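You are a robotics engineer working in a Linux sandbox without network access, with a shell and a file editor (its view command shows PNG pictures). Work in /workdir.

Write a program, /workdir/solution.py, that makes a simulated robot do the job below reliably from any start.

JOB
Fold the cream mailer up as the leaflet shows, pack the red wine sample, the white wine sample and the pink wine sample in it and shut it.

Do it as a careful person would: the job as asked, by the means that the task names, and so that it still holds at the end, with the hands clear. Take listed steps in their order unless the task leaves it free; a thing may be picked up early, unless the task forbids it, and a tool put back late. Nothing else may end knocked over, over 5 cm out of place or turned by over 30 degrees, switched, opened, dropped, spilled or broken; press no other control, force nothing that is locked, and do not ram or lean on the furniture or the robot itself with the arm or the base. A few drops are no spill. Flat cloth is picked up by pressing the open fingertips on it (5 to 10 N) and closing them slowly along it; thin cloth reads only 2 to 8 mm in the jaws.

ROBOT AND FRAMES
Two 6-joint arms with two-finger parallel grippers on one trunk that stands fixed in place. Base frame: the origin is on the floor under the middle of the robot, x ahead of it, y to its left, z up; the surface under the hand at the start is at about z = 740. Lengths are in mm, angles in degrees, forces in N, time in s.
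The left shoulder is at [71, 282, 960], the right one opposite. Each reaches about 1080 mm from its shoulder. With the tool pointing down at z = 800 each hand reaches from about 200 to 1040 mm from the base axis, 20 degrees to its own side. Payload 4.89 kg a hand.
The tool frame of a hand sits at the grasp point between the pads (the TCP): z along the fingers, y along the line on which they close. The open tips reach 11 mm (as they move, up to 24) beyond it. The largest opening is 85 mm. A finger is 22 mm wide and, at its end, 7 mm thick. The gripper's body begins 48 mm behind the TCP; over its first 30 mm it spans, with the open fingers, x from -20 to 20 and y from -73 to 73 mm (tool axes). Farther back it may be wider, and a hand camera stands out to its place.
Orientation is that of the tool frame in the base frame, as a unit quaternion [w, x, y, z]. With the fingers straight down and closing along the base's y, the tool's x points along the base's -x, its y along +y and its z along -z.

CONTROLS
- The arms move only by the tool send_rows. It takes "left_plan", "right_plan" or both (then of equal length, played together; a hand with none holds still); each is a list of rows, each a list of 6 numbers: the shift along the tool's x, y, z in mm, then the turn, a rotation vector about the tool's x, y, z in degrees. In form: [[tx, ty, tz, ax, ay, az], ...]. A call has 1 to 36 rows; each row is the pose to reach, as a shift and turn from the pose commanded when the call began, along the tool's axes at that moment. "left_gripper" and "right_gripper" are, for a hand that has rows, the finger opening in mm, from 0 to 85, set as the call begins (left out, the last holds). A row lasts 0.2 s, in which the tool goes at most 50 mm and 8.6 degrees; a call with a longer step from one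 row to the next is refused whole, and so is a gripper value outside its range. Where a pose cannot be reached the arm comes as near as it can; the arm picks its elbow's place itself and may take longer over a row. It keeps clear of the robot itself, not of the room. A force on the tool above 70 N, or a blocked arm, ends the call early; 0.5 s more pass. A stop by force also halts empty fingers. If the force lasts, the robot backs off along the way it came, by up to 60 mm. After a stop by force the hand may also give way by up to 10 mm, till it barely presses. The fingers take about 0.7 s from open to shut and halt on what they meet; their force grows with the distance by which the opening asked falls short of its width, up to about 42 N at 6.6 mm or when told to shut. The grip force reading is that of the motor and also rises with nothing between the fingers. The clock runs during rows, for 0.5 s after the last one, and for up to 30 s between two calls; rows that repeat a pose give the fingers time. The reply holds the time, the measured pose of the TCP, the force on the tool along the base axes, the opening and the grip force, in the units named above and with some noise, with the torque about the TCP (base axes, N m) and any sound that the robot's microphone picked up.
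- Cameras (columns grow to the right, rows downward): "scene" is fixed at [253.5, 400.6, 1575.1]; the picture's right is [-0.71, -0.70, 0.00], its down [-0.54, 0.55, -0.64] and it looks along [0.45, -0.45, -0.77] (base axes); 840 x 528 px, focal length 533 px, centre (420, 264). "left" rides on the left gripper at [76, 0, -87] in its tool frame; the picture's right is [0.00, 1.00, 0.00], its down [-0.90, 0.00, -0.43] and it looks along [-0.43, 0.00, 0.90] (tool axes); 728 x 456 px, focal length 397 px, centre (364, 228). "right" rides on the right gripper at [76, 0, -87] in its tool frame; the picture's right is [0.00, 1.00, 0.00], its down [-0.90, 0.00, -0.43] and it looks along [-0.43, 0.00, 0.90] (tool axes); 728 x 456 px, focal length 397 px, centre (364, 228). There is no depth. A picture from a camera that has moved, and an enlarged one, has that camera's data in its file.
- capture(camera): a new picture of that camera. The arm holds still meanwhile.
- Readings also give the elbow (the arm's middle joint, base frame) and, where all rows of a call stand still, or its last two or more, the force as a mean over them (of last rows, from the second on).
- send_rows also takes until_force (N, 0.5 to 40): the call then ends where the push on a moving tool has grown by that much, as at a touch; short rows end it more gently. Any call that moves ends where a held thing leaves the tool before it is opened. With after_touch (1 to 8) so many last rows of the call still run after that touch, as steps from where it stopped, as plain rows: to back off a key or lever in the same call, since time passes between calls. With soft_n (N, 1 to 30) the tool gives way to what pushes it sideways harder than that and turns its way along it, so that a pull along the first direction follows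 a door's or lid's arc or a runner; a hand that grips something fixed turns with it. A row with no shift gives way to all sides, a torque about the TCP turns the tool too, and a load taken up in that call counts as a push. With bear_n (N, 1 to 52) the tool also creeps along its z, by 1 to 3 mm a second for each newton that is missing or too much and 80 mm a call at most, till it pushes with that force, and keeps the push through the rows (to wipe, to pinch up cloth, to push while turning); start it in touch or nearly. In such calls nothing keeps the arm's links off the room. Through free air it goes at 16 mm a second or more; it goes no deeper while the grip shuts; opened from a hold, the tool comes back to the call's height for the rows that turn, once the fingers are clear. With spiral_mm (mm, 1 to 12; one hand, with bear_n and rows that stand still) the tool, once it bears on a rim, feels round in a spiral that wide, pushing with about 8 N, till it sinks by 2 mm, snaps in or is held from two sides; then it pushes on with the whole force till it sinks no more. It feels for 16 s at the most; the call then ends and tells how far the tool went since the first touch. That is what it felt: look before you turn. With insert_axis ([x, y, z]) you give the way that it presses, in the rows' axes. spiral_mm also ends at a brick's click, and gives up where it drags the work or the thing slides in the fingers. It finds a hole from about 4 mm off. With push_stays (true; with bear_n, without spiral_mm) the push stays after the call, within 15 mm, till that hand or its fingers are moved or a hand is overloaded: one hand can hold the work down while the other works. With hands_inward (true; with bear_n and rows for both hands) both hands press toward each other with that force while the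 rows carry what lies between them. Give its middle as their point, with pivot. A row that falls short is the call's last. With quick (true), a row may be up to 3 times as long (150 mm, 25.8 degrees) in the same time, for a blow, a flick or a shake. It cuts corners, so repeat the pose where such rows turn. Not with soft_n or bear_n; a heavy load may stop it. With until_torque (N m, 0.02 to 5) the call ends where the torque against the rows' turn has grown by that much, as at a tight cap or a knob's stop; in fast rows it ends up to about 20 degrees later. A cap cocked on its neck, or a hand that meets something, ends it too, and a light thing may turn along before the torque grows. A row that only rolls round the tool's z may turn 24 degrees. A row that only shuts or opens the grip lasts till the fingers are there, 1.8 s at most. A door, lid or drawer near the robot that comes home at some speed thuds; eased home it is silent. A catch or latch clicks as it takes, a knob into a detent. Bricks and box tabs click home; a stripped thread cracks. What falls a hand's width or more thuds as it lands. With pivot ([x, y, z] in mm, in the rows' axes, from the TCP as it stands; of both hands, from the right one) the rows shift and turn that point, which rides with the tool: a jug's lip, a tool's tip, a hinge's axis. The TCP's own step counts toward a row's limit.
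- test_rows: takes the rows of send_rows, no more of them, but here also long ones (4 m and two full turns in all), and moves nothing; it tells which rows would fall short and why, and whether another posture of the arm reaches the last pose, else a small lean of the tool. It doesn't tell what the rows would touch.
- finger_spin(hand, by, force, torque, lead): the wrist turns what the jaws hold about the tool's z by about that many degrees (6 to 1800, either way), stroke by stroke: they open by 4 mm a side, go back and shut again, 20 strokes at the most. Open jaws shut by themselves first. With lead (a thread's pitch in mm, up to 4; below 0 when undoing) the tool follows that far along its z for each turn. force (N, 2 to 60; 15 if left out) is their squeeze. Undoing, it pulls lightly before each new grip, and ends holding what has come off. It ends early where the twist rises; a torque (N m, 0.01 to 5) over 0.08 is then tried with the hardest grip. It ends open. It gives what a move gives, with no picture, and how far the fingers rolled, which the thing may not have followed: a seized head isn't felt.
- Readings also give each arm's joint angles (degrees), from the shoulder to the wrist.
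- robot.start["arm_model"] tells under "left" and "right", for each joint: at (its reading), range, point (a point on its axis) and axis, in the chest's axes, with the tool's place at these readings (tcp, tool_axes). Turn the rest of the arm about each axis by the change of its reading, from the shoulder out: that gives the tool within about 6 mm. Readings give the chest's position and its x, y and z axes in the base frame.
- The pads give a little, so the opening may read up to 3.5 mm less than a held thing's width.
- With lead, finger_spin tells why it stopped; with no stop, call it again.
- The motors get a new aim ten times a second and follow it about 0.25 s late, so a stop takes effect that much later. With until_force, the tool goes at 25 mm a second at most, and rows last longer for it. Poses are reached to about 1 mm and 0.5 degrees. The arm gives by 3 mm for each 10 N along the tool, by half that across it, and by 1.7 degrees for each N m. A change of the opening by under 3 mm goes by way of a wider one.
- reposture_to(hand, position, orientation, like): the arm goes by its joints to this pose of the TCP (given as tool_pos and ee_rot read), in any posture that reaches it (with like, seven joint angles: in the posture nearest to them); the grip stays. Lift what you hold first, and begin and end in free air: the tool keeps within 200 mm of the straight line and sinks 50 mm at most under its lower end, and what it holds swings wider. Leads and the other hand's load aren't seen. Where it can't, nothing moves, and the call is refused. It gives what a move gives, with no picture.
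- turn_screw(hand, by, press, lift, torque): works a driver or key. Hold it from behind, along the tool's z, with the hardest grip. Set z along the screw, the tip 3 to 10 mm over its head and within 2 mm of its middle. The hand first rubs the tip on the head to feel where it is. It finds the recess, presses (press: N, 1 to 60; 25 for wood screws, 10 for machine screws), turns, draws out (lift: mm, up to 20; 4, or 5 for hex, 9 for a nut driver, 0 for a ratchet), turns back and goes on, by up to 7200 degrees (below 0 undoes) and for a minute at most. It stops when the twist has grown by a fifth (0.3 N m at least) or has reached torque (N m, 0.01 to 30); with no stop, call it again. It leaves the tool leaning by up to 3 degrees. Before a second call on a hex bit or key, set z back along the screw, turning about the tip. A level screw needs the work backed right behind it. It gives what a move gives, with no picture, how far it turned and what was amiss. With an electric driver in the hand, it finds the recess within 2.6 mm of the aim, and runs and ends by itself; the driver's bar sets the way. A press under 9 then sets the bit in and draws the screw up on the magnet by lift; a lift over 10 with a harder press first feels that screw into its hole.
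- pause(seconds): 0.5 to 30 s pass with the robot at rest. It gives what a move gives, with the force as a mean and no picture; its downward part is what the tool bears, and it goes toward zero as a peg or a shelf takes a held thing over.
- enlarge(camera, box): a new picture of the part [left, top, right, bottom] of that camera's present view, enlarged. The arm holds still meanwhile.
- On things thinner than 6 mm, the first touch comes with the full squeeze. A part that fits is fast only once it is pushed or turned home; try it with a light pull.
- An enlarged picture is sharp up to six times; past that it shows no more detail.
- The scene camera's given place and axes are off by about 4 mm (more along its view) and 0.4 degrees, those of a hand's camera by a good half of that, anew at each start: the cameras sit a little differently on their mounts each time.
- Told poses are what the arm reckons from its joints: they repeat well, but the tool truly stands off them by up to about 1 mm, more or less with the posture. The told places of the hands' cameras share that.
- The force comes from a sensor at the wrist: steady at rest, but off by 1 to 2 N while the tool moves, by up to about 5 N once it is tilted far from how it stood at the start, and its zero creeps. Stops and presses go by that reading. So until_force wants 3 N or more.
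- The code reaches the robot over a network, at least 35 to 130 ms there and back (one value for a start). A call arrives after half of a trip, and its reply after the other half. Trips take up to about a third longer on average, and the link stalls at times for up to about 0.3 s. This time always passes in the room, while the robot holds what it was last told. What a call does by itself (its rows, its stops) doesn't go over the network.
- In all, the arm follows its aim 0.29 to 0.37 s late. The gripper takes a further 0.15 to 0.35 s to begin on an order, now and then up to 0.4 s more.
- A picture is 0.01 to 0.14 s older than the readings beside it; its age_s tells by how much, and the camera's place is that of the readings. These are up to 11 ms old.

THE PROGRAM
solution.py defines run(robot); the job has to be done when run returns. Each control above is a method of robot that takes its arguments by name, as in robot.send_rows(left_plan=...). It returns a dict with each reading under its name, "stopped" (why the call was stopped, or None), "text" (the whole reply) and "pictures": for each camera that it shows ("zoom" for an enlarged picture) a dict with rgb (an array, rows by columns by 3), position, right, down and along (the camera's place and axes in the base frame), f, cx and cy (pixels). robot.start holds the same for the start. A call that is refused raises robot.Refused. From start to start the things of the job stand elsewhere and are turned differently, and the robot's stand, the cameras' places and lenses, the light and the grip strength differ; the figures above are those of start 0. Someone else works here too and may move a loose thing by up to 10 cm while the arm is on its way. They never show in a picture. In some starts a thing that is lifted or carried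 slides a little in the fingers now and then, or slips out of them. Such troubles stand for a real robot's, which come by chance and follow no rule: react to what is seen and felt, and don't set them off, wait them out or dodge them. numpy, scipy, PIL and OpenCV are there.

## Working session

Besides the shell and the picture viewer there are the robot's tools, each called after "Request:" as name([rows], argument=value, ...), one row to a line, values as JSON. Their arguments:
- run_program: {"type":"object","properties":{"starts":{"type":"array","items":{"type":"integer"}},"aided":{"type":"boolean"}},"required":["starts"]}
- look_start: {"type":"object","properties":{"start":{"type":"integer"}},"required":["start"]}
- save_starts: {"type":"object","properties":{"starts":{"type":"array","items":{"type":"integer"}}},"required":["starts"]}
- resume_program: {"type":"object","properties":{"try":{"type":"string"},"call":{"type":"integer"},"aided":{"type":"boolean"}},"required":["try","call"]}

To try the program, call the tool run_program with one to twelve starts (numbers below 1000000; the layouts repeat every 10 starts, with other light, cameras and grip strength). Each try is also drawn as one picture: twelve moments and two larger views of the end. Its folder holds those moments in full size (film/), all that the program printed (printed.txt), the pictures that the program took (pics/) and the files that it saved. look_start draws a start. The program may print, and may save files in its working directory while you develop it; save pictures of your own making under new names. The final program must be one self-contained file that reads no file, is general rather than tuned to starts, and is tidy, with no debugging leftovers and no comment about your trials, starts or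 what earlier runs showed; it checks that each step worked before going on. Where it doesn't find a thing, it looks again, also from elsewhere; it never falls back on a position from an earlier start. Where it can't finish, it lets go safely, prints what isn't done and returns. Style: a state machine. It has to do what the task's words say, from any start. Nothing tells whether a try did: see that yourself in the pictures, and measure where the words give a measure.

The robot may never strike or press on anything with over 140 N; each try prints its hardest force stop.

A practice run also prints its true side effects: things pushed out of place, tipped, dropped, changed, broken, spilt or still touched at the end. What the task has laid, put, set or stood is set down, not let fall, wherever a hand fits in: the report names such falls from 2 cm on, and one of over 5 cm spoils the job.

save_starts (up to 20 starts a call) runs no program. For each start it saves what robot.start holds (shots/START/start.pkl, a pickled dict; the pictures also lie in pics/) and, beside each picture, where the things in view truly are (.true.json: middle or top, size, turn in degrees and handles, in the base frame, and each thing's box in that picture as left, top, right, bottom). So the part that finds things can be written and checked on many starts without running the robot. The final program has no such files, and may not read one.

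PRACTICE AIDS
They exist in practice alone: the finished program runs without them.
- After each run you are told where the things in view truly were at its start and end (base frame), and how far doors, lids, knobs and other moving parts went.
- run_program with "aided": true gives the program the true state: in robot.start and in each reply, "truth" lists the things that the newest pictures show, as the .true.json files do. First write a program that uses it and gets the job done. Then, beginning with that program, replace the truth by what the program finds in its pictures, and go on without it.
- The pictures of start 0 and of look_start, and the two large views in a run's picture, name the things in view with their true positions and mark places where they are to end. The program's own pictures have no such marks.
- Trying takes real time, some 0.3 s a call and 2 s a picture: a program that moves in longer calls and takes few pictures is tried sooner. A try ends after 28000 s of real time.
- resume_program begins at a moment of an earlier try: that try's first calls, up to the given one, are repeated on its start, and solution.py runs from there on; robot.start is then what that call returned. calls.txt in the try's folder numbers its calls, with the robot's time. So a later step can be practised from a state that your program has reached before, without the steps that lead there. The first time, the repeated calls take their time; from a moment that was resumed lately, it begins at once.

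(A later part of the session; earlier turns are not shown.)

```bash
cd /workdir/dev; cat job.py dbg.py; cat mkd.sh mk.sh res.py sm.py vv.py ed.py x3.py x4.py
```

```text
# ---------------------------------------------------------------- the state machine

def sided(side, angles):
    return {f'{NAME[side]} {name}': angle for name, angle in angles.items()}


ROLLED = {'outer wall': 90, 'wall top': 88, 'inner wall': 92, 'front ear': 90, 'back ear': 90}


class Job(Placing, Folding, Packing, Shutting):
    """Each state does one step, checks it and names the next state. After a setback the same state is tried again."""

    def __init__(self, robot):
        super().__init__(robot)
        self.visits = Counter()
        self.lane = None
        self.berths = []

    def survey(self):
        views = self.overview(25 * ((self.visits['survey'] - 1) % 3))
        blank = search(Thing(MAILER, pose((800, 0, TABLE))), views[:2], 300, 20, range(0, 360, 6))
        blank = fit(search(blank, views, 24, 8, range(-6, 7, 3)), views, mounts=self.mounts)
        require(support(blank, views) > 100 and min(support(blank, [view]) for view in views) > -5, 'the flat mailer is not to be seen')
        self.mailer, self.edge = blank, table_edge(views, 0)
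        chart = Chart(views)
        self.room = chart.points, chart.share('green', 64) > 0.97
        self.bottles.update(find_bottles(views, self.edge))
        return 'make_room'

    def goal(self, inward=OVERHANG):
        return pose((self.edge + inward, self.lane, TABLE), turn(Z, -90))

    def find_missing(self, wines):
        """Looks over the table for bottles whose place isn't known; failing that, from elsewhere."""
        for shift in (0, 40, -30):
            if set(wines) <= set(self.bottles):
                return
            self.bottles.update(find_bottles(self.overview(shift), self.edge))
        require(set(wines) <= set(self.bottles), 'a wine sample is not to be seen')

    def make_room(self):
        """Chooses the lane in which the box is folded, and takes out of the way what lies there."""
        def in_lane(lane):
            return [wine for wine, bottle in self.bottles.items() if self.off_lane(bottle.rim(), lane).min() < 0]

        def cost(lane):
            return sum(1 if self.free_spot(wine, lane, self.mailer.rim()) is not None else 9 for wine in in_lane(lane))
        self.find_missing(WINES)
        if self.lane is None:
            self.lane = min(range(-60, 61, 10), key=lambda lane: (cost(lane), abs(lane - self.box[1, 3] / 4)))
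        swept = self.swept(self.goal())
        for wine, bottle in list(self.bottles.items()):
            if wine in in_lane(self.lane) or KDTree(swept[:, :2]).query(bottle.rim()[:, :2])[0].min() < 12:
                self.move_aside(wine, self.lane, swept)
        return 'place_blank'

    def place_blank(self):
        goal = self.goal()
        for _ in range(9):
            self.observe()
            shift, turned = apart(self.box, goal)
            if shift < 20 and turned < 1.5 and self.overhangs():
                return 'raise_back_wall'
            if self.can_pull(goal):
                self.pull_blank(goal)
            elif turned > 12:
                self.turn_blank((-90 - heading_of(self.box) + 180) % 360 - 180)
            else:
                self.shove(self.squared(max(self.box[0, 3] + 8, goal[0, 3] + 15)))
        raise Setback("the blank does not come to the table's edge")

    def keep_overhang(self):
        if not self.overhangs():
            self.shove(self.squared(self.edge + OVERHANG))
            self.observe()
            require(self.overhangs(), "the mailer does not come back to the table's edge")

    def raise_back_wall(self):
        if self.angle('back wall') < 50:
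            self.keep_overhang()
            if self.angle('back wall') < 15:
                self.loosen_back()
            self.back_wall()
            self.observe({'back wall': 65, 'lid': 0})
        require(self.angle('back wall') > 50, 'the back wall does not stand')
        return 'raise_front_wall'

    def raise_front_wall(self):
        if self.angle('front wall') < 50:
            self.keep_overhang()
            self.front_wall()
            self.observe({'front wall': 69})
        require(self.angle('front wall') > 50, 'the front wall does not stand')
        return 'fold_ears'

    def fold_ears(self):
        for side in NAME:
            folded = lambda: min(self.angle('front ear', side), self.angle('back ear', side)) > 60
            if not folded():
                self.keep_overhang()
                self.ears(side)
                self.observe(sided(side, {'front ear': 82, 'back ear': 82}))
            require(folded(), f'a {NAME[side]} ear is not folded in')
        self.keep_overhang()
        return 'raise_outer_walls'

    def raise_outer_walls(self):
        for side in (RIGHT, LEFT):
            if self.angle('outer wall', side) < 35:
                self.outer_wall(side)
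                self.observe(sided(side, {'outer wall': 45, 'inner wall': 1}))
            require(self.angle('outer wall', side) > 35, f'the {NAME[side]} outer wall does not stand')
        return 'roll_inner_walls'

    def roll_inner_walls(self):
        a = self.arms
        self.stand_walls(RIGHT)
        self.roll_wall(LEFT)
        self.lock_wall(LEFT)
        a.move(RIGHT, [a.shifted(RIGHT, 80 * Z), self.at(RIGHT, vec(190, -10, 190), -Z, X - Y)])
        self.mailer = self.mailer.changed(angles={**sided(LEFT, ROLLED), 'front wall': 83, 'back wall': 83})
        self.observe(sides=[RIGHT])
        self.roll_wall(RIGHT)
        self.lock_wall(RIGHT)
        self.mailer = self.mailer.changed(angles=sided(RIGHT, ROLLED))
        self.carry_box(self.goal(85))
        return 'seat_tabs'

    def seat_tabs(self):
        self.seat_walls()
        self.observe({'left wing': 0, 'right wing': 0, 'tuck flap': 0})
        require(min(self.angle('outer wall', side) for side in NAME) > 84, 'a side wall has come undone')
        return 'fetch_bottle'

    def next_berth(self):
        """To which side of the box the next bottle goes: the first away from where the second comes in, the last in the middle."""
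        if self.berths:
            return -sum(self.berths)
        return -self.hand_for(WINES[1]) if WINES[1] in self.bottles else RIGHT

    def fetch_bottle(self):
        wine = WINES[len(self.berths)]
        if wine in bottles_in(self.mailer, self.views):
            return 'stow_bottle'
        self.find_missing([wine])
        side, bottle, shift = self.hand_for(wine), self.bottles[wine].place, self.crowding(wine)
        if shift is not None:
            self.arms.move(side, [self.beside(side, 300)])
            self.drag(side, self.bottles.pop(wine).place, shift)
            self.arms.move(side, [self.beside(side, 300)])
        elif self.choose_grasp(side, bottle, UPRIGHT_GRASPS):
            self.lay(side, *self.pick(side, wine, UPRIGHT_GRASPS), self.next_berth())
        else:
            self.move_aside(wine, self.box[1, 3], self.mailer.rim())
        self.observe()
        return 'fetch_bottle'

    def stow_bottle(self):
        """Sees that the bottle leaves room for the next ones, the wings and the flap, and pushes it there if not."""
        seen = bottles_in(self.mailer, self.views).get(WINES[len(self.berths)])
        if not seen:
            return 'fetch_bottle'
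        lying = inv(self.box) @ seen.place
        u, v, skew = *lying[:2, 3], (heading_of(lying) + 90) % 180 - 90
        way = -sum(self.berths) if self.berths else int(np.copysign(1, u))
        side = RIGHT if u < 0 else LEFT
        if v < -4 or abs(skew) > 25 or way * u < 15 * abs(way):
            self.enter_box(side)
            self.drag(side, seen.place, self.box[:3, :3] @ vec(40 * way - u, 4 - v, 0), np.clip(-skew, -35, 35))
        elif way and (abs(u) < BERTH - 8 or abs(skew) > 12):
            self.enter_box(side)
            self.nudge(side, seen.place, way)
        else:
            self.berths.append(way)
            return 'fetch_bottle' if len(self.berths) < len(WINES) else 'fold_wings'
        self.leave_box(side)
        self.observe()
        return 'stow_bottle'

    def fold_wings(self):
        for side in NAME:
            if self.angle('wing', side) < 75:
                self.wing(side)
                self.observe(sided(side, {'wing': 87}))
            require(self.angle('wing', side) > 75, f'the {NAME[side]} wing is not folded in')
        return 'fold_tuck_flap'

    def fold_tuck_flap(self):
        if self.angle('tuck flap') < 30:
            self.crease_flap()
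            self.observe({'tuck flap': 48})
        require(self.angle('tuck flap') > 30, 'the tuck flap is not folded')
        return 'shut_lid'

    def shut_lid(self):
        self.close_lid()
        self.observe({'lid': 180 - self.angle('back wall'), 'tuck flap': 82})
        require(self.opening() < 6, 'the lid does not stay shut')
        return None

    def run(self, state='survey'):
        recover = False
        while state:
            self.visits[state] += 1
            if self.visits[state] > (20 if 'bottle' in state else 6):
                return self.give_up(state)
            try:
                if recover:
                    self.withdraw()
                    if state != 'survey':
                        self.observe()
                state, recover = getattr(self, state)(), False
            except (Setback, self.arms.robot.Refused) as setback:
                print(f'{state}: {setback}')
                recover = True
        print('The mailer is folded, packed and shut.')

    def give_up(self, state):
        print(f"Not done: {state.replace('_', ' ')}, and the steps after it.")
        try:
            self.withdraw()
        except (Setback, self.arms.robot.Refused) as setback:
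            print(f'The hands are not clear: {setback}')


def run(robot):
    Job(robot).run()


# ================================================================ DEBUG WRAPPER
import time, pickle, base64, zlib, traceback
np.set_printoptions(precision=1, suppress=True, linewidth=250)
RESUME = None
STOP_AT = None
MAX_SETBACKS = 6
def short(n):
    if n in ('cream mailer', 'floor'): return 'base'
    n = n.replace('cream mailer ', '').replace('lid wing', 'wing')
    return 'lid' if n == 'lid' else n.split()[0] if n.endswith('sample') else ''.join(w[0] for w in n.split())
class Spy:
    def __init__(s, robot):
        s.r, s.n, s.start, s.Refused = robot, 0, robot.start, robot.Refused
        s.truth, s.job, s.t0, s.t = {}, None, time.time(), 0
        s.out = open('trace.txt', 'w'); s.take(robot.start)
    def take(s, r):
        s.truth.update({short(t['name']): t for t in r.get('truth') or []})
        s.t = r.get('time_s', s.t)
    def say(s, *a):
        print(f'#{s.n}', *a, file=s.out, flush=True)
        if a[0].startswith('!!'): print(f'#{s.n} t={s.t:.0f}', *a)
    def __getattr__(s, name):
        f = getattr(s.r, name)
        def call(**k):
            s.n += 1
            r = f(**k); s.take(r)
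            if name == 'send_rows':
                Bi = inv(s.job.box) if s.job.mailer else np.eye(4)
                who = [fr.name for fr in traceback.extract_stack() if fr.name not in ('call', 'send', 'play', 'move')][-1]
                o = f"#{s.n} t={s.t:.0f} {who}"
                for h in NAME.values():
                    w, x, y, z = r[h + '_ee_rot']; g = r[h + '_finger_gap']
                    P = pose(r[h + '_tool_pos'], Rotation.from_quat([x, y, z, w]).as_matrix())
                    o += f" | {h[0]}{'*' if h + '_plan' in k else ''}{apply(Bi @ P, [0, 0, tip_length(min(g, 85))])} F{Bi[:3, :3] @ r[h + '_force']} g{g}"
                extra = [l[:150] for l in r['text'].split('\n') if not l.startswith(('time_s', 'left_', 'right_', 'chest', 'left joints allow', 'right joints allow'))]
                print(o, extra or '', file=s.out, flush=True)
            return r
        return call
class Quit(BaseException): pass
class Dbg(Job):
    def __init__(s, robot):
        s.spy = Spy(robot); super().__init__(s.spy); s.spy.job = s; s.log = []; s.states = {}; s.shots = []; s.count = 0
    def view(s, side):
        v = super().view(side); v.n = s.spy.n
        s.shots.append(dict(n=v.n, side=side, tool=s.arms.measured(side), gap=s.arms.gap(side), mount=s.mounts[side], truth=dict(s.spy.truth),
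                            who=traceback.extract_stack()[-2].name, mailer=s.mailer and (s.mailer.place, s.mailer.angles)))
        return v
    def versus(s, tag):
        T = s.spy.truth; b = T.get('base')
        o = f"{tag} box {s.box[:2, 3]} {heading_of(s.box):.1f}"
        if b: o += f" err {s.box[:2, 3] - b['centre'][:2]} {(heading_of(s.box) - b['yaw'] + 180) % 360 - 180:.1f}"
        A = {short(n): a for n, a in s.mailer.angles.items()}
        for n in sorted(set(A) | {n for n, t in T.items() if abs(t.get('now', 0)) > 3}):
            o += f" {n}={A.get(n, 0):.0f}" + (f"/{T[n]['now']:.0f}" if n in T else '')
        s.spy.say(o)
    def bottles_versus(s):
        for n, b in s.bottles.items():
            t = s.spy.truth.get(n)
            s.spy.say(' ', n, b.place[:2, 3], round(heading_of(b.place)), t and ('err', b.place[:2, 3] - t['centre'][:2], round((heading_of(b.place) - t['yaw'] + 180) % 360 - 180)))
    def locate(s, views, expected):
        t0 = time.time(); found = super().locate(views, expected)
        s.log.append(dict(views=[v.n for v in views], expected=expected, before=(s.mailer.place, s.mailer.angles), found=(found.place, found.angles), truth=dict(s.spy.truth)))
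        s.note = f's{support(found, views)} {time.time() - t0:.1f}s'
        return found
    def observe(s, *a, **k):
        super().observe(*a, **k); s.versus('observe ' + s.note); s.save()
    def save(s):
        pickle.dump(dict(log=s.log, shots=s.shots, states=s.states, edge=s.edge), open('log.pkl', 'wb'))
    def snapshot(s, name):
        thing = lambda t: t and (t.place, t.angles)
        keep = {k: v for k, v in s.__dict__.items() if k not in ('arms', 'spy', 'log', 'states', 'shots', 'views', 'mailer', 'bottles', 'room', 'note')}
        s.states[s.spy.n] = dict(state=name, keep=keep, mailer=thing(s.mailer), bottles={n: thing(b) for n, b in s.bottles.items()},
                                 room=s.room and np.packbits(s.room[1]), aim=dict(s.arms.aim), truth=dict(s.spy.truth))
        s.states[s.spy.n] = pickle.loads(pickle.dumps(s.states[s.spy.n])); s.save()
    def restore(s, n, blob):
        d = pickle.loads(zlib.decompress(base64.b64decode(blob))); s.__dict__.update(d['keep']); s.spy.n = n; s.spy.truth = {**d['truth'], **s.spy.truth}
        s.mailer = d['mailer'] and Thing(MAILER, *d['mailer']); s.bottles = {n: Thing(BOTTLE, *b) for n, b in d['bottles'].items()}
        P = Chart([]).points; s.room = P, np.unpackbits(d['room'])[:P[..., 0].size].reshape(P.shape[:2]).astype(bool)
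        s.arms.aim = d['aim']; s.visits = Counter(); s.count = 0; s.views = [s.view(h) for h in NAME]
        return d['state']
def logged(name):
    plain = getattr(Job, name)
    def state(s):
        if name == STOP_AT: raise Quit
        s.spy.say(f'== {name} ({time.time() - s.spy.t0:.0f} s real)'); s.snapshot(name)
        try:
            out = plain(s)
        except (Setback, s.spy.Refused) as e:
            s.spy.say('!! SETBACK', e, [f.name for f in traceback.extract_tb(e.__traceback__)][2:-1]); s.count += 1
            if not getattr(s.spy.r, 'mock', 0): s.spy.capture(camera='scene')
            s.save()
            if s.count > MAX_SETBACKS: raise Quit
            raise
        if name in ('survey', 'make_room'): s.versus(f'{name} edge {s.edge} lane {s.lane}'); s.bottles_versus()
        if name == 'stow_bottle': s.spy.say('  seen', [(w, (inv(s.box) @ b.place)[:2, 3], round(heading_of(inv(s.box) @ b.place))) for w, b in bottles_in(s.mailer, s.views).items()])
        if name == 'stow_bottle': s.spy.say('  truth', [(n, apply(inv(s.box), t['centre']), round(t['yaw'] - heading_of(s.box))) for n, t in s.spy.truth.items() if n in ('red', 'white', 'pink') and n not in s.bottles])
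        return out
    setattr(Dbg, name, state)
for _n in 'survey make_room place_blank raise_back_wall raise_front_wall fold_ears raise_outer_walls roll_inner_walls fetch_bottle stow_bottle fold_wings shut_lid fold_tuck_flap seat_tabs'.split():
    if hasattr(Job, _n): logged(_n)
def run(robot):
    job = Dbg(robot)
    try:
        job.run(job.restore(*RESUME)) if RESUME else job.run()
    except Quit:
        pass
    finally:
        job.save()
#!/bin/bash
# mkd.sh [python lines appended]
cd /workdir/dev; cat core.py eyes.py bench.py st.py pk.py lid.py job.py dbg.py > ../solution.py
for l in "$@"; do echo "$l" >> ../solution.py; done; python3 -m py_compile ../solution.py
#!/bin/bash
cd /workdir/dev; cat "$@" > ../solution.py; python3 -m py_compile ../solution.py
"""res.py rundir [call]: lists states, or prints the RESUME line"""
import sys,pickle,zlib,base64
S=pickle.load(open(f'/workdir/runs/{sys.argv[1]}/log.pkl','rb'))['states']
if len(sys.argv)<3: print({n:d['state'] for n,d in S.items()})
else: n=int(sys.argv[2]); print(f"RESUME = ({n}, {base64.b64encode(zlib.compress(pickle.dumps(S[n]))).decode()!r})")
"""sm.py run...: summary of traces"""
import sys,re,glob
for r in sys.argv[1:]:
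  for d in sorted(glob.glob(f'/workdir/runs/{r}*')):
    L=open(d+'/trace.txt').read().split('\n'); o=[]; fmax=(0,''); clicks=0; errs=[]; last=''; truth=''
    for l in L:
        if '!!' in l: o.append(l[:150])
        m=re.match(r'#(\d+) t=\d+ (\w+)',l)
        if m:
            for f in re.findall(r'F\[([^\]]*)\]',l):
                v=sum(float(x)**2 for x in f.split())**.5
                if v>fmax[0]: fmax=(round(v),m.group(1)+m.group(2))
            clicks+=l.count('click')
            if 'thud' in l or 'crack' in l: o.append(l[:30]+l[l.index("['"):][:80] if "['" in l else l[:30])
            if m.group(2) in('drag','shove','move_aside','turn_blank','enter_box') and m.group(2)!=last: o.append(m.group(2)+'@'+m.group(1)); last=m.group(2)
        m=re.search(r'err \[([^\]]*)\] (\S+)',l)
        if m and 'observe' in l: errs.append(max(abs(float(x)) for x in m.group(1).split())); obs=l
        if 'truth' in l: truth=' '.join(f"{w}({' '.join(p.replace(',',' ').split()[:3])} {(int(y)+90)%180-90})" for w,p,y in re.findall(r"'(\w+)', array\(\[([^\]]*)\]\), (-?\d+)",l))
    print(d.split('/')[-1],'Fmax',fmax,'clicks',clicks,'maxerr',max(errs or[0]),truth,' '.join(re.findall(r' ((?:bw|fw|lid|tf|lw|rw|lwt|rwt)=\S+)',obs)) if errs else '')
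    print('    ',' | '.join(o))
"""offline access to logged views"""
import sys,pickle,glob,time; sys.path.insert(0,'/workdir/dev')
for f in('core','eyes','bench','st','pk','lid','job'): exec(open(f'/workdir/dev/{f}.py').read())
from rect import load
np.set_printoptions(precision=1,suppress=True,linewidth=220)
def short(n):
    if n in ('cream mailer', 'floor'): return 'base'
    n = n.replace('cream mailer ', '').replace('lid wing', 'wing')
    return 'lid' if n == 'lid' else n.split()[0] if n.endswith('sample') else ''.join(w[0] for w in n.split())
LONG={short(n):n for n in MAILER.creases}
class Run:
    def __init__(s,name):
        s.dir=glob.glob(f'/workdir/runs/{name}*')[0]; s.d=pickle.load(open(s.dir+'/log.pkl','rb')); s.shots={x['n']:x for x in s.d['shots']}; s.log=s.d['log']; s.edge=s.d['edge']; s.name=name
        F=sorted(f for f in glob.glob(s.dir+'/pics/*.png') if 'scene' not in f); F=F[len(F)-len(s.shots):]; s.files=dict(zip(sorted(s.shots),F))
    def view(s,n):
        x=s.shots[n]; v=View(x['side'],load(s.files[n]),x['tool'],x['gap']); v.camera=v.told@x['mount']; v.n=n; return v
    def place(s,t): return pose((*t['centre'][:2],TABLE),turn(Z,t['yaw']))
    def mailer(s,n):
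        T=s.shots[n]['truth']; return Thing(MAILER,s.place(T['base']),{LONG[k]:t['now'] for k,t in T.items() if k in LONG and 'now' in t})
    def bottle(s,n,w):
        t=s.shots[n]['truth'][w]; return Thing(BOTTLE,pose((0,0,t['centre'][2]-748.4))@s.place(t))
def show(view,*things,zoom=1,box=None):
    im=np.uint8(np.clip(view.rgb,0,255)); im=cv2.resize(im,None,fx=zoom,fy=zoom,interpolation=cv2.INTER_CUBIC)
    for thing in things:
        t=Trace(view,thing); f,o=t.edges(6)
        for p,s,ol,ff,oo in zip(t.pixels,t.seen,t.outline,f,o):
            if s: cv2.circle(im,tuple(np.round((p+.5)*zoom-.5).astype(int).tolist()),2 if ol else 1,(0,0,255) if ff and abs(oo)<2.5 else (255,0,0) if ol else (255,0,255),-1)
    if box: im=im[int(box[1]*zoom):int(box[3]*zoom),int(box[0]*zoom):int(box[2]*zoom)].copy()
    cv2.putText(im,str(getattr(view,'n','')),(4,16),0,.55,(255,255,0),2)
    return im
def sheet(ims,cols,sc=1):
    ims=[cv2.resize(i,None,fx=sc,fy=sc,interpolation=cv2.INTER_AREA) for i in ims]
    while len(ims)%cols: ims.append(ims[0]*0)
    cv2.imwrite('/workdir/pics/m.png',np.vstack([np.hstack(ims[i:i+cols]) for i in range(0,len(ims),cols)])[:,:,::-1])
def rep(f, *pairs):
    s = open('/workdir/dev/' + f).read()
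    for a, b in zip(pairs[::2], pairs[1::2]):
        assert s.count(a) == 1, (f, s.count(a), a)
        s = s.replace(a, b)
    open('/workdir/dev/' + f, 'w').write(s)
def run(robot):
    job = Dbg(robot); a = job.arms; s = job.spy; job.restore(*RESUME)
    def st(tag):
        s.capture(camera='scene'); T = s.truth; R = job.box[:3, :3].T
        print(tag, apply(inv(job.box), T['base']['centre'])[:2], *[f"{n}={T[n]['now']}" for n in ('bw', 'fw', 'lid', 'tf', 'lw', 'rw')], 'op', round(180 - T['bw']['now'] - T['lid']['now']), R @ a.read(LEFT, 'force'), R @ a.read(RIGHT, 'force'))
    plain = a.play
    def play(*x, **k):
        r = plain(*x, **k); st(s.n); return r
    a.play = play
    try: job.shut_lid()
    except Setback as e: print(e)
    s.pause(seconds=30); st('later')
def run(robot):
    job = Dbg(robot); a = job.arms; s = job.spy; job.restore(*RESUME)
    def st(tag, side):
        text = a.reply['text']; s.capture(camera='scene'); T = s.truth; R = job.box[:3, :3].T; n = NAME[side][0]
        print(tag, apply(inv(job.box), T['base']['centre']), *[f"{k}={T[k]['now']}" for k in ('bw', 'fw', n + 'ow', n + 'wt', n + 'iw')], apply(inv(job.box) @ a.measured(side), tip_length(10) * Z), R @ a.read(side, 'force'), a.gap(side), a.read(side, 'finger_force'), [l for l in text.split('\n') if 'heard' in l])
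    def lock(side):
        for gap, u, up in ((44, 60, 27), (36, 68, 27), (28, 75, 27), (18, 84, 27), (8, 94.5, 27)):
            a.move(side, [job.inner_finger(side, u, up, 90, max(gap, 10))], grip=gap, rest=2)
        st('locked', side)
        for h in (21, 15, 9, 4):
            a.move(side, [job.inner_finger(side, 94.5, h, 90, 10)], speed=2, rest=2); st(h, side)
        a.move(side, [job.inner_finger(side, 94.5, 9, 90, 10)], speed=2, rest=2); st('eased', side)
        a.move(side, [a.aim[side]], grip=0); st('pinched', side)
    job.stand_walls(RIGHT); job.roll_wall(LEFT); lock(LEFT)
    a.move(RIGHT, [a.shifted(RIGHT, 80 * Z), job.at(RIGHT, vec(190, -10, 190), -Z, X - Y)])
    job.mailer = job.mailer.changed(angles={**sided(LEFT, ROLLED), 'front wall': 83, 'back wall': 83})
    job.observe(sides=[RIGHT])
    job.roll_wall(RIGHT); lock(RIGHT)
```

```bash
cd /workdir/dev; ./mk.sh core.py eyes.py bench.py st.py pk.py lid.py job.py; ls ../runs | tail -12; python3 sm.py 036; cat mock.py | head -60
```

```text
032_start9
033_start9
034_start9
035_start9
036_start11
036_start12
036_start14
036_start16
036_start17
036_start18
037_start16
038_start16
036_start11 Fmax (30, '46press') clicks 4 maxerr 3.2  bw=84/84 fw=84/84 lid=0/-0 lw=0/0 lwt=88/83 rw=0/1 rwt=88/83 tf=0/-0
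     move_aside@20 | #178 !! SETBACK a move was stopped: stopped in row 6 (left hand): the held thing left the tool; the commanded pose is now the measured one ['lay', 'mo | #205 !! SETBACK the mailer has been moved ['lay', 'confirm'] | #234 !! SETBACK the mailer has been moved ['lay', 'confirm'] | #263 !! SETBACK the mailer has been moved ['lay', 'confirm'] | #292 !! SETBACK the mailer has been moved ['lay', 'confirm'] | #321 !! SETBACK the mailer has been moved ['lay', 'confirm'] | #350 !! SETBACK the mailer has been moved ['lay', 'confirm']
036_start12 Fmax (31, '76back_wall') clicks 0 maxerr 1.3  bw=64/63 lid=0/0
     move_aside@20 | turn_blank@41 | #87 !! SETBACK a pose was out of reach ['front_wall', 'move', 'play']
036_start14 Fmax (32, '74back_wall') clicks 4 maxerr 3.3 red(67.3 5.4 11. -2) white(-66.7 6.5 11. 0) pink(0.3 2.5 11. 0) bw=88/90 fw=89/90 lid=85/91 lw=87/89 lwt=88/84 rw=87/89 rwt=88/84 tf=90/88
     move_aside@20 | turn_blank@41 | #319 !! SETBACK the lid does not stay shut [] | #336 !! SETBACK the lid does not stay shut [] | #353 !! SETBACK the lid does not stay shut [] | #370 !! SETBACK the lid does not stay shut [] | #387 !! SETBACK the lid does not stay shut [] | #404 !! SETBACK the lid does not stay shut []
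036_start16 Fmax (30, '46back_wall') clicks 2 maxerr 1.9  bw=85/84 fw=90/84 lid=0/-0 lw=0/0 lwt=88/38 rw=0/0 rwt=88/93 tf=0/0
     turn_blank@13 | #160 !! SETBACK the side walls were not felt under the fingers ['seat_walls'] | #174 !! SETBACK a side wall has come undone [] | #185 !! SETBACK a side wall has come undone [] | #196 !! SETBACK a side wall has come undone [] | #207 !! SETBACK a side wall has come undone [] | #218 !! SETBACK a side wall has come undone []
036_start17 Fmax (31, '46press') clicks 2 maxerr 2.7  bw=85/83 fw=86/86 lid=0/-0 lw=0/0 lwt=88/42 rw=0/1 rwt=88/90 tf=0/-0
     move_aside@20 | #160 !! SETBACK the side walls were not felt under the fingers ['seat_walls'] | #178 !! SETBACK a side wall has come undone [] | #189 !! SETBACK a side wall has come undone [] | #200 !! SETBACK a side wall has come undone [] | #211 !! SETBACK a side wall has come undone [] | #222 !! SETBACK a side wall has come undone []
036_start18 Fmax (30, '61back_wall') clicks 4 maxerr 2.4 red(65.1 5.9 11. 3) white(-62.9 3.6 11. 1) pink(0.1 6.2 11. 0) bw=84/86 fw=88/86 lid=96/84 lw=75/94 lwt=88/87 rw=87/92 rwt=88/88 tf=82/92
     move_aside@20 | #268 !! SETBACK the left wing is not folded in [] | #283 !! SETBACK the left wing is not folded in [] | #298 !! SETBACK the left wing is not folded in [] | #325 !! SETBACK the right wing is not folded in []
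"""kinematic stand-in for the robot with stubbed vision: mock.py layout [v]"""
import sys, os, numpy as np, traceback
sys.path.insert(0,'/workdir'); sys.path.insert(0,'/workdir/dev'); os.chdir('/tmp')
import model as M, solution as S
from scipy.spatial.transform import Rotation as Rot
import json
SH={'front wall':'fw','back wall':'bw','lid':'lid','tuck flap':'tf'}
for n in('left','right'):
    for a,b in(('front ear','fe'),('back ear','be'),('wing','lw'),('outer wall','ow'),('wall top','wt'),('inner wall','iw')): SH[f'{n} {a}']=n[0]+b
class Mock:
    mock=True
    class Refused(Exception): pass
    def __init__(s,verbose=True):
        s.P={'left':M.T([700,330,990],M.frame(-M.Z,-M.X)),'right':M.T([590,-250,1040],M.frame(-M.Z,-M.X))}; s.g={'left':85,'right':85}
        s.t=0; s.n=0; s.verbose=verbose; s.q={h:M.ik(h,P)['q'] for h,P in s.P.items()}; s.start=s.reply(); s.job=None; s.log=[]
    def reply(s):
        r={'stopped':None,'text':'heard: click','time_s':s.t,'pictures':{}}
        for h,P in s.P.items():
            x,y,z,w=Rot.from_matrix(P[:3,:3]).as_quat()
            r.update({h+'_tool_pos':P[:3,3],h+'_ee_rot':[w,x,y,z],h+'_force':[0,0,16],h+'_finger_gap':s.g[h],h+'_finger_force':0})
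        return r
    def pause(s,seconds): s.n+=1; return s.reply()
    def test_rows(s,**k):
        (h,rows),=k.items(); h=h[:-5]; s.n+=1
        K=[M.ik(h,s.P[h]@M.T(r[:3],Rot.from_rotvec(r[3:],degrees=True).as_matrix())) for r in rows]
        return {'text':'every row is in reach' if all(x and x['ok'] for x in K) else 'no'}
    def send_rows(s,**k):
        s.n+=1; P0=dict(s.P); hs=[h for h in P0 if h+'_plan' in k]; N=len(k[hs[0]+'_plan'])
        who=[fr.name for fr in traceback.extract_stack() if fr.name not in ('call','send','play','move','send_rows')][-1]
        for h in hs:
            if h+'_gripper' in k:
                s.g[h]=k[h+'_gripper']
                if s.g[h]==0: s.g[h]={'lock_wall':9.3,'hold_lid':2.8,'pick':46}.get(who,0)
        W=dict(D=0,q5=90,q6=0,dq=0,gg=999,aa=999,tab=999,arm=999,q3=0,bot=999); bad=''; pan=(999,'')
        J=s.job; edge=J.edge or 606
        for i in range(N):
            for h in hs:
                r=k[h+'_plan'][i]; P=P0[h]@M.T(r[:3],Rot.from_rotvec(r[3:],degrees=True).as_matrix())
                d,a=M.dist(s.P[h],P)
                if d>50 or a>8.6: bad+=' STEP'
                s.P[h]=P; K=M.ik(h,P); q=K['q']
                if not K['ok']: bad+=f' UNREACH{i}'
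                W['D']=max(W['D'],K['D']); W['q5']=min(W['q5'],q[4],180-q[4]); W['q6']=max(W['q6'],abs(q[5])); W['q3']=max(W['q3'],q[2]); W['dq']=max(W['dq'],abs(q-s.q[h]).max()); s.q[h]=q
                p=M.tf(P,np.vstack(M.gripper(s.g[h])[2:])); p=p[p[:,0]>edge-3]
                if len(p): W['tab']=min(W['tab'],p[:,2].min()-740)
                W['arm']=min(W['arm'],min([min(a[2],b[2])-r-740 for a,b,r in K['caps'] if max(a[0],b[0])+r>edge]+[999]))
                if who not in('pick','move_aside','release'):
                    if J.mailer and who not in('turn_blank','pull_blank','feel_table','lay') and J.lane is not None and abs(J.box[0,3]-edge)<90:
                        G=M.tf(S.inv(J.goal())@P,M.gpts(s.g[h])[0][::3]); FOOT.append((who,G[G[:,2]<26]))
                    G=M.tf(P,M.gpts(s.g[h])[0][::7]); G=G[G[:,2]<800]
                    for b in J.bottles.values():
                        if len(G): W['bot']=min(W['bot'],np.linalg.norm(np.maximum(abs(S.apply(S.inv(b.place),G)-(0,0,8.5))-(23,48,8.5),0),axis=1).min())
            free=who in FREE or (i<N-1 and s.prev in('observe',) )
            if J.mailer and (free or i%3==0 or i==N-1):
                A={SH[n]:a for n,a in (s.future or J.mailer.angles).items()}
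                R=M.check(J.box,{h:(s.P[h],s.g[h]) for h in s.P},A if free else None,quiet=True); W['gg']=min(W['gg'],R['gg']); W['aa']=min(W['aa'],R['aa'])
                if free: pan=min([pan]+[(v,f'{kk[0][0]}-{kk[1]}@{i}') for kk,v in R.items() if isinstance(kk,tuple) and kk[0] in hs and kk[1]!='base'])
        if 'bear_n' in k or 'until_force' in k:
            for h in hs:
                z=M.tf(s.P[h],np.vstack(M.gripper(s.g[h])))[:,2].min()
```

```bash
cd /workdir/runs; grep -n -A40 '== raise_front_wall' 036_start12*/trace.txt | cut -c1-420 | head -30
```

```text
75:#82 == raise_front_wall (248 s real)
76-#83 t=150 hold_floor | l[-189.8  -30.4  310.3] F[ 0.8 -0.7  0.4] g0.0 | r*[ 30.3  18.3 130.2] F[-0.3  0.6  0.6] g50.4 
77-#85 t=151 hold_floor | l[-189.7  -30.4  310.2] F[ 0.5 -0.4  0.2] g0.0 | r*[30.3 18.3  8.5] F[0.  0.3 0.4] g50.4 
78-#86 t=154 press | l[-189.7  -31.1  310.4] F[ 0.7 -0.2  0.2] g0.0 | r*[29.8 18.7  3. ] F[ 1.5 -5.  25.6] g52.4 
79-#87 t=157 front_wall | l*[ -63.5 -151.8  -22.8] F[-1.  -0.9  0.4] g0.0 | r[29.5 18.8  3. ] F[ 2.  -3.6 26. ] g52.4 ["left hand out of reach, approached as far as the arm can: row 11 (row 11: the arm would meet the robot's body; short by 6.0 mm and 1.0 degrees)"]
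80-#87 !! SETBACK a pose was out of reach ['front_wall', 'move', 'play']
81-#88 t=159 unpress | l[ -63.9 -150.9  -22.5] F[-0.8 -0.3  0.1] g0.0 | r*[30.5 18.1  8.3] F[0.3 0.5 0. ] g50.4 ['stopped in row 2 (right hand): the held thing left the tool; the commanded pose is now the measured one']
82-#89 t=160 unpress | l*[ -63.5 -151.8  -22.5] F[-0.2 -0.2  0.4] g0.0 | r*[30.2 18.7 22.3] F[ 0.   0.4 -0.1] g50.4 
83-#90 t=162 withdraw | l*[ -63.5 -151.7  -22.5] F[-0.7 -0.4  0.4] g0.0 | r[30.2 18.7 22.2] F[0.  0.3 0. ] g50.4 ["left hand out of reach, approached as far as the arm can: row 1 (row 1: the arm would meet the robot's body; short by 20.0 mm and 0.0 degrees)"]
84-#91 t=163 withdraw | l*[ -63.5 -151.7  -22.5] F[-0.4 -0.5  0.2] g0.0 | r[30.2 18.7 22.2] F[-0.3  0.4  0. ] g50.4 ["left hand out of reach, approached as far as the arm can: row 1 (row 1: the arm would meet the robot's body; short by 20.0 mm and 0.0 degrees)"]
85-#92 t=164 withdraw | l*[ -63.5 -151.7  -22.5] F[-0.7 -0.3  0.5] g0.0 | r[30.2 18.7 22.2] F[-0.2  0.1  0.1] g50.4 ["left hand out of reach, approached as far as the arm can: row 1 (row 1: the arm would meet the robot's body; short by 20.0 mm and 0.0 degrees)"]
86-#93 t=164 withdraw | l*[ -63.5 -151.7  -22.5] F[-0.6 -0.3  0.3] g0.0 | r[30.2 18.7 22.2] F[-0.1  0.4 -0.2] g50.4 ["left hand out of reach, approached as far as the arm can: row 1 (row 1: the arm would meet the robot's body; short by 20.0 mm and 0.0 degrees)"]
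87-#94 t=165 withdraw | l*[ -63.5 -151.7  -22.5] F[-0.6 -0.3  0.2] g0.0 | r[30.2 18.7 22.2] F[0.  0.4 0. ] g50.4 ["left hand out of reach, approached as far as the arm can: row 1 (row 1: the arm would meet the robot's body; short by 20.0 mm and 0.0 degrees)"]
88-#95 t=166 withdraw | l*[ -63.5 -151.7  -22.5] F[-0.6 -0.4  0.4] g0.0 | r[30.2 18.7 22.2] F[-0.3  0.3  0. ] g50.4 ["left hand out of reach, approached as far as the arm can: row 1 (row 1: the arm would meet the robot's body; short by 20.0 mm and 0.0 degrees)"]
```

```bash
cd /workdir/dev; cat model.py | sed -n 1,110p; sed -n 60,101p mock.py; grep -h "edge" ../runs/036*/trace.txt | cut -c1-150; grep -h "robot's body" ../runs/*/trace.txt | cut -c1-330 | head -20
```

```text
"""Offline model: arms, grippers, mailer; reach, clearance and drawing."""
import numpy as np, cv2
from scipy.spatial import cKDTree, ConvexHull
from lib0 import *
def ik(h,P):
    """joint angles + link points, usual posture. returns None when out of reach"""
    m=1 if h=='left' else -1
    M=np.diag([1,m,1.]); p=M@P[:3,3]; z=M@P[:3,2]; x=M@P[:3,0]
    wc=p-242*z; S=V(60,420,960); d=wc-S; r=np.hypot(d[0],d[1])
    if r<135: return None
    a=np.arctan2(d[1],d[0])+np.arcsin(134/r)
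    f=V(np.cos(a),np.sin(a),0); n=V(-np.sin(a),np.cos(a),0)
    j5=np.cross(z,n); s5=np.linalg.norm(j5); j5/=s5
    w2=wc-100*j5; w1=w2+127*n
    rr=(w1-S)@f; hh=w1[2]-960; D=np.hypot(rr,hh)
    c=(D*D-425**2-392**2)/(2*425*392)
    ok=c<np.cos(np.radians(2)); c=min(c,1)
    q3=np.arccos(c); q2=np.arctan2(rr,hh)-np.arctan2(392*np.sin(q3),425+392*np.cos(q3))
    el=S-7*n+425*(f*np.sin(q2)+Z*np.cos(q2))
    q4=np.degrees(q2+q3)+90-np.degrees(np.arctan2(j5@f,j5[2]))
    q4=(q4+66)%360-66
    q5=np.degrees(np.arctan2(s5,-z@n))
    ref=-j5; q6=np.degrees(np.arctan2(np.cross(ref,x)@z,ref@x))
    q=V(-np.degrees(a),np.degrees(q2),np.degrees(q3),q4,q5,q6)
    caps=[(S-138*n,el-131*n,56),(el-150*n,el+30*n,60),(el,w1,42),(w1+50*n,w2,43),(w2-55*j5,wc,43),(wc-58*z,wc+100*z,43)]
    return dict(q=q,D=D,ok=ok and abs(q6)<175 and q4<273 and q5<170,caps=[(M@u,M@v,r) for u,v,r in caps])
def boxv(x0,x1,y0,y1,z0,z1): return np.array([[x,y,z] for x in(x0,x1) for y in(y0,y1) for z in(z0,z1)],float)
def prism(w,yz): return np.array([[x,y,z] for x in(-w,w) for y,z in yz],float)
def bar(w,a,b,r):
    t=np.radians(np.arange(0,360,45)); return prism(w,[(c[0]+r*np.cos(k),c[1]+r*np.sin(k)) for c in(a,b) for k in t])
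def tipz(g): return -77.5+np.sqrt(57.5**2-(g/2-5.5)**2)+44.5
def gripper(g):
    y=g/2; t=tipz(g); parts=[]
    al=np.arcsin(37/57.5)-np.arcsin((y-5.5)/57.5)
    drv=(30.6+31.5*np.cos(al)+3.76*np.sin(al),-83.5+31.5*np.sin(al)-3.76*np.cos(al))
    side=[boxv(-11,11,y,y+7,t-37.5,t),prism(8,[(y+7,t-5),(y+12,t-7),(y+14.5,t-37),(y+7,t-37)]),
          bar(13.5,(y+7.7,t-44.5),(y+25.7,t-51),6.5),bar(13.5,(y+25.7,t-51),drv,6),bar(19.5,(y+7.7,t-44.5),(13.2,-77.5),6),bar(12,drv,(30.6,-83.5),7)]
    for s in side: parts+=[s,s*[1,-1,1]]
    k=np.radians(np.arange(0,360,30))
    parts.append(boxv(-30,30,-42,42,-95,-70))
    parts.append(np.array([[38*np.cos(a),38*np.sin(a),z] for a in k for z in(-142,-90)]))
    Rc=frame([-.43,0,.9],[.9,0,.43])
    parts.append(boxv(-15,15,-22,22,-28,0)@Rc.T+[76,0,-87])
    parts.append(bar(6,(0,0),(0,0),6)+[0,0,0]) ; parts[-1]=np.array([[x,yy,z] for x,z in((36,-135),(36,-123),(82,-108),(82,-120)) for yy in(-6,6)],float)
    parts.append(boxv(-60,-36,-18,18,-122,-80))
    return parts
def sample(v,step=2.5):
    H=ConvexHull(v); out=[]
    for tri in v[H.simplices]:
        n=int(max(np.linalg.norm(tri-np.roll(tri,1,0),axis=1))/step)+1
        i,j=np.mgrid[0:n+1,0:n+1]; m=i+j<=n
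        out.append(tri[0]+np.outer(i[m]/n,tri[1]-tri[0])+np.outer(j[m]/n,tri[2]-tri[0]))
    P=np.vstack(out); return P[np.unique(np.round(P/step*1.5),axis=0,return_index=True)[1]]
_c={}
def gpts(g):
    g=round(g)
    if g not in _c:
        L=[sample(v,2.5 if i<12 else 5) for i,v in enumerate(gripper(g))]
        _c[g]=(np.vstack(L),np.concatenate([[i]*len(l) for i,l in enumerate(L)]))
    return _c[g]
PN=['pad','pad','back','back','foll','foll','coup','coup','spr','spr','drv','drv','palm','base','cam','arm','plug']
def sym(h): return h+[(-u,v) for u,v in h[::-1]]
EAR=[(100,61.5),(151,61.5),(155,66),(155,106),(130,120),(100,122)]
PAN={'base':(None,None,None,sym([(103.2,-58.5),(103.2,58.5)])),
 'fw':('base',(0,-58.5),(-1,0),sym([(100,-58.5),(100,-123.7)])),
 'bw':('base',(0,58.5),(1,0),sym([(100,58.5),(100,123.7)])),
 'lid':('bw',(0,123.7),(1,0),sym([(93,123.7),(93,237)])),
 'tf':('lid',(0,237),(1,0),sym([(88.5,237),(88.5,279),(82,292),(69,297.5)]))}
for c,m in(('r',1),('l',-1)):
    f=lambda L,k=1:[(m*u,k*v) for u,v in L]
    PAN[c+'fe']=('fw',(100*m,0),(0,-m),f(EAR,-1)); PAN[c+'be']=('bw',(100*m,0),(0,-m),f(EAR))
    PAN[c+'ow']=('base',(103.2*m,0),(0,-m),f([(103.2,-60),(168.3,-60),(168.3,60),(103.2,60)]))
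    PAN[c+'wt']=(c+'ow',(168.3*m,0),(0,-m),f([(168.3,-56.7),(175.1,-56.7),(175.1,56.7),(168.3,56.7)]))
    PAN[c+'iw']=(c+'wt',(175.1*m,0),(0,-m),f([(175.1,-56.4),(239,-53.5),(239,53.5),(175.1,56.4)]))
    PAN[c+'lw']=('lid',(92*m,0),(0,-m),f([(92,126),(101,127),(111,131),(121,138),(141,161),(149,174),(149,211),(92,231)]))
def ptf(n,A):
    par,pv,ax,_=PAN[n]
    if par is None: return np.eye(4)
    R=rot([*ax,0],A.get(n,0)); p=V(*pv,1.5)
    return ptf(par,A)@T(p-R@p,R)
def ppt(n,A,u,v,z=1.5): return (ptf(n,A)@[u,v,z,1])[:3]
def panels(A): return {n:np.array([[u,v,z,1] for u,v in PAN[n][3] for z in(0.1,2.9)])@ptf(n,A).T[:,:3] for n in PAN}
def pdist(n,A,pts):
    """distance from points (box frame) to a panel"""
    I=inv(ptf(n,A)); q=pts@I[:3,:3].T+I[:3,3]; E=ConvexHull(np.array(PAN[n][3],float)).equations
    e=(q[:,:2]@E[:,:2].T+E[:,2]).max(1); zz=np.abs(q[:,2]-1.5)-1.4
    return np.where((e>0)|(zz>0),np.hypot(np.maximum(e,0),np.maximum(zz,0)),np.maximum(e,zz))
def tf(P,pts): return pts@P[:3,:3].T+P[:3,3]
def segd(pts,a,b):
    d=b-a; t=np.clip((pts-a)@d/(d@d),0,1); return np.linalg.norm(pts-a-np.outer(t,d),axis=1)
def check(B,hands,A=None,near=6,tag='',quiet=False):
    """hands: {h:(pose in base frame, gap)}"""
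    o=tag; K={}; G={}; res={}
    for h,(P,g) in hands.items():
        k=K[h]=ik(h,P); pts,lab=gpts(g); G[h]=W=tf(P,pts); Q=tf(inv(B),W)
        o+=f" | {h[0]} {'' if k['ok'] else 'UNREACH '}D{k['D']:.0f} q{np.round(k['q']).astype(int)}"
        zmin=min(min(a[2],b[2])-r for a,b,r in k['caps'])-740
        if zmin<25: o+=f' ARMLOW {zmin:.0f}'
        i=Q[:,2].argmin()
        if Q[i,2]<near: o+=f' table:{PN[lab[i]]}{Q[i,2]:.1f}'
        if A is not None:
            for n in PAN:
                d=pdist(n,A,Q); i=d.argmin(); res[h,n]=d[i]
                if d[i]<near: o+=f' {n}:{PN[lab[i]]}{d[i]:.1f}'
    if len(hands)==2:
        gg=cKDTree(G['left'][::3]).query(G['right'][::3])[0].min(); aa=1e9
        for h,k in(('left','right'),('right','left')):
            for a,b,r in K[h]['caps']:
                aa=min(aa,segd(G[k][::10],a,b).min()-r)
                for c,d,r2 in K[k]['caps']: aa=min(aa,segd(np.linspace(c,d,15),a,b).min()-r-r2)
                z=M.tf(s.P[h],np.vstack(M.gripper(s.g[h])))[:,2].min()
                if z<760: s.P[h]=M.T([0,0,(743 if 'bear_n' in k else 740)-z])@s.P[h]
        s.t+=N*.2+.6; s.prev=who
        s.log.append(dict(n=s.n,tag=who,B=J.mailer and J.box,A=J.mailer and {SH[n]:a for n,a in J.mailer.angles.items()},H={h:(s.P[h],s.g[h]) for h in s.P}))
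        warn=bad or W['D']>805 or W['q5']<15 or W['q6']>168 or W['dq']>20 or W['gg']<15 or W['aa']<15 or W['tab']<-1 or W['arm']<20 or pan[0]<10 or W['bot']<15
        if s.verbose or warn: print(f"  #{s.n} t={s.t:.0f} {who} {'+'.join(hs)} {N}rows",' '.join(f'{a}={b:.0f}' for a,b in W.items() if b!=999),f'{pan[1]}={pan[0]:.0f}' if pan[1] else '','<<<<'+bad if warn else '')
        return s.reply()
    prev=''; future=None
FOOT=[]
FREE=('observe','leave_box','let_go','overview','lay','back_box','flap_is_inside')
k=int(sys.argv[1])
T={t['name']:t for c in('left','right','scene') for t in json.load(open(f'/workdir/shots/{k}/pics/000_{c}.true.json'))['things']}
place=lambda t:S.pose((*t['centre'][:2],740),S.turn(S.Z,t['yaw']))
class J(S.Job):
    def view(s,side): return None
    def confirm(s,*a): pass
    def slid(s,*a): return 0
    def survey(s):
        s.overview(); s.mailer=S.Thing(S.MAILER,place(T['cream mailer'])); s.edge=654 if k==5 else 606
        s.bottles={w:S.Thing(S.BOTTLE,place(T[w+' wine sample'])) for w in('red','white','pink')}
        P=S.Chart([]).points; s.room=P,(P[...,0]>s.edge+64)&(P[...,0]<1000)&(P[...,1]>-440)&(P[...,1]<590)
        return 'make_room'
    def observe(s,expected=None,sides=(-1,1)):
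        r.future={**s.mailer.angles,**(expected or {})}; super().observe(expected,sides); r.future=None
    def locate(s,views,expected): return s.mailer.changed(angles=expected)
    inside={}
    def lay(s,side,end,lean,way):
        super().lay(side,end,lean,way); s.inside[S.WINES[len(s.berths)]]=S.Thing(S.BOTTLE,s.box@S.pose((63*way,4,3)))
r=Mock(sys.argv[2:3]==['v']); job=r.job=J(r)
S.bottles_in=lambda *a:job.inside; S.scan=lambda t,v,n,A:t.changed(angles={n:90}); S.support=lambda *a:100; S.find_bottles=lambda *a:dict(job.bottles)
for n in 'make_room place_blank move_aside turn_blank shove raise_back_wall fold_wings shut_lid'.split():
    def wrap(n=n,f=getattr(J,n)):
        def g(s,*a):
            out=f(s,*a)
            if n in('move_aside','turn_blank','shove'): print(n,a[0] if n!='shove' else '',s.bottles[a[0]].place[:2,3] if n=='move_aside' else '','lane',s.lane)
            return out
        return g
    setattr(J,n,wrap())
if sys.argv[2:3]==['s']: J.raise_front_wall=lambda s:None
job.run(); print('layout',k,'lane',job.lane,'time',round(r.t),'calls',r.n)
import pickle; pickle.dump(r.log,open(f'/tmp/mock{k}.pkl','wb'))
pickle.dump(FOOT,open('/tmp/foot.pkl','wb'))
#9 survey edge 605.5 lane None box [ 733.9 -150.8] -91.1 err [-2.1  0.2] -0.1
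#23 make_room edge 605.5 lane -50 box [ 733.9 -150.8] -91.1 err [-2.1  0.2] -0.1
#9 survey edge 605.5 lane None box [755.5 188.9] -64.7 err [-0.5 -0.1] 0.3
#37 make_room edge 605.5 lane 50 box [755.5 188.9] -64.7 err [-0.5 -0.1] 0.3
#9 survey edge 607.5 lane None box [766.6  79.9] -129.9 err [0.6 0.9] 0.1
#37 make_room edge 607.5 lane 20 box [766.6  79.9] -129.9 err [0.6 0.9] 0.1
#9 survey edge 607.5 lane None box [755.1  69.9] -51.8 err [1.1 0.9] 0.2
#9 make_room edge 607.5 lane 20 box [755.1  69.9] -51.8 err [1.1 0.9] 0.2
#9 survey edge 605.5 lane None box [738.7 -12.4] -75.5 err [-1.3 -0.4] -0.5
#23 make_room edge 605.5 lane -20 box [738.7 -12.4] -75.5 err [-1.3 -0.4] -0.5
#9 survey edge 605.5 lane None box [723.7 -11.8] -70.9 err [-0.3  0.2] 0.1
#37 make_room edge 605.5 lane 0 box [723.7 -11.8] -70.9 err [-0.3  0.2] 0.1
#87 t=157 front_wall | l*[ -63.5 -151.8  -22.8] F[-1.  -0.9  0.4] g0.0 | r[29.5 18.8  3. ] F[ 2.  -3.6 26. ] g52.4 ["left hand out of reach, approached as far as the arm can: row 11 (row 11: the arm would meet the robot's body; short by 6.0 mm and 1.0 degrees)"]
#90 t=162 withdraw | l*[ -63.5 -151.7  -22.5] F[-0.7 -0.4  0.4] g0.0 | r[30.2 18.7 22.2] F[0.  0.3 0. ] g50.4 ["left hand out of reach, approached as far as the arm can: row 1 (row 1: the arm would meet the robot's body; short by 20.0 mm and 0.0 degrees)"]
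#91 t=163 withdraw | l*[ -63.5 -151.7  -22.5] F[-0.4 -0.5  0.2] g0.0 | r[30.2 18.7 22.2] F[-0.3  0.4  0. ] g50.4 ["left hand out of reach, approached as far as the arm can: row 1 (row 1: the arm would meet the robot's body; short by 20.0 mm and 0.0 degrees)"]
#92 t=164 withdraw | l*[ -63.5 -151.7  -22.5] F[-0.7 -0.3  0.5] g0.0 | r[30.2 18.7 22.2] F[-0.2  0.1  0.1] g50.4 ["left hand out of reach, approached as far as the arm can: row 1 (row 1: the arm would meet the robot's body; short by 20.0 mm and 0.0 degrees)"]
#93 t=164 withdraw | l*[ -63.5 -151.7  -22.5] F[-0.6 -0.3  0.3] g0.0 | r[30.2 18.7 22.2] F[-0.1  0.4 -0.2] g50.4 ["left hand out of reach, approached as far as the arm can: row 1 (row 1: the arm would meet the robot's body; short by 20.0 mm and 0.0 degrees)"]
#94 t=165 withdraw | l*[ -63.5 -151.7  -22.5] F[-0.6 -0.3  0.2] g0.0 | r[30.2 18.7 22.2] F[0.  0.4 0. ] g50.4 ["left hand out of reach, approached as far as the arm can: row 1 (row 1: the arm would meet the robot's body; short by 20.0 mm and 0.0 degrees)"]
#95 t=166 withdraw | l*[ -63.5 -151.7  -22.5] F[-0.6 -0.4  0.4] g0.0 | r[30.2 18.7 22.2] F[-0.3  0.3  0. ] g50.4 ["left hand out of reach, approached as far as the arm can: row 1 (row 1: the arm would meet the robot's body; short by 20.0 mm and 0.0 degrees)"]
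```

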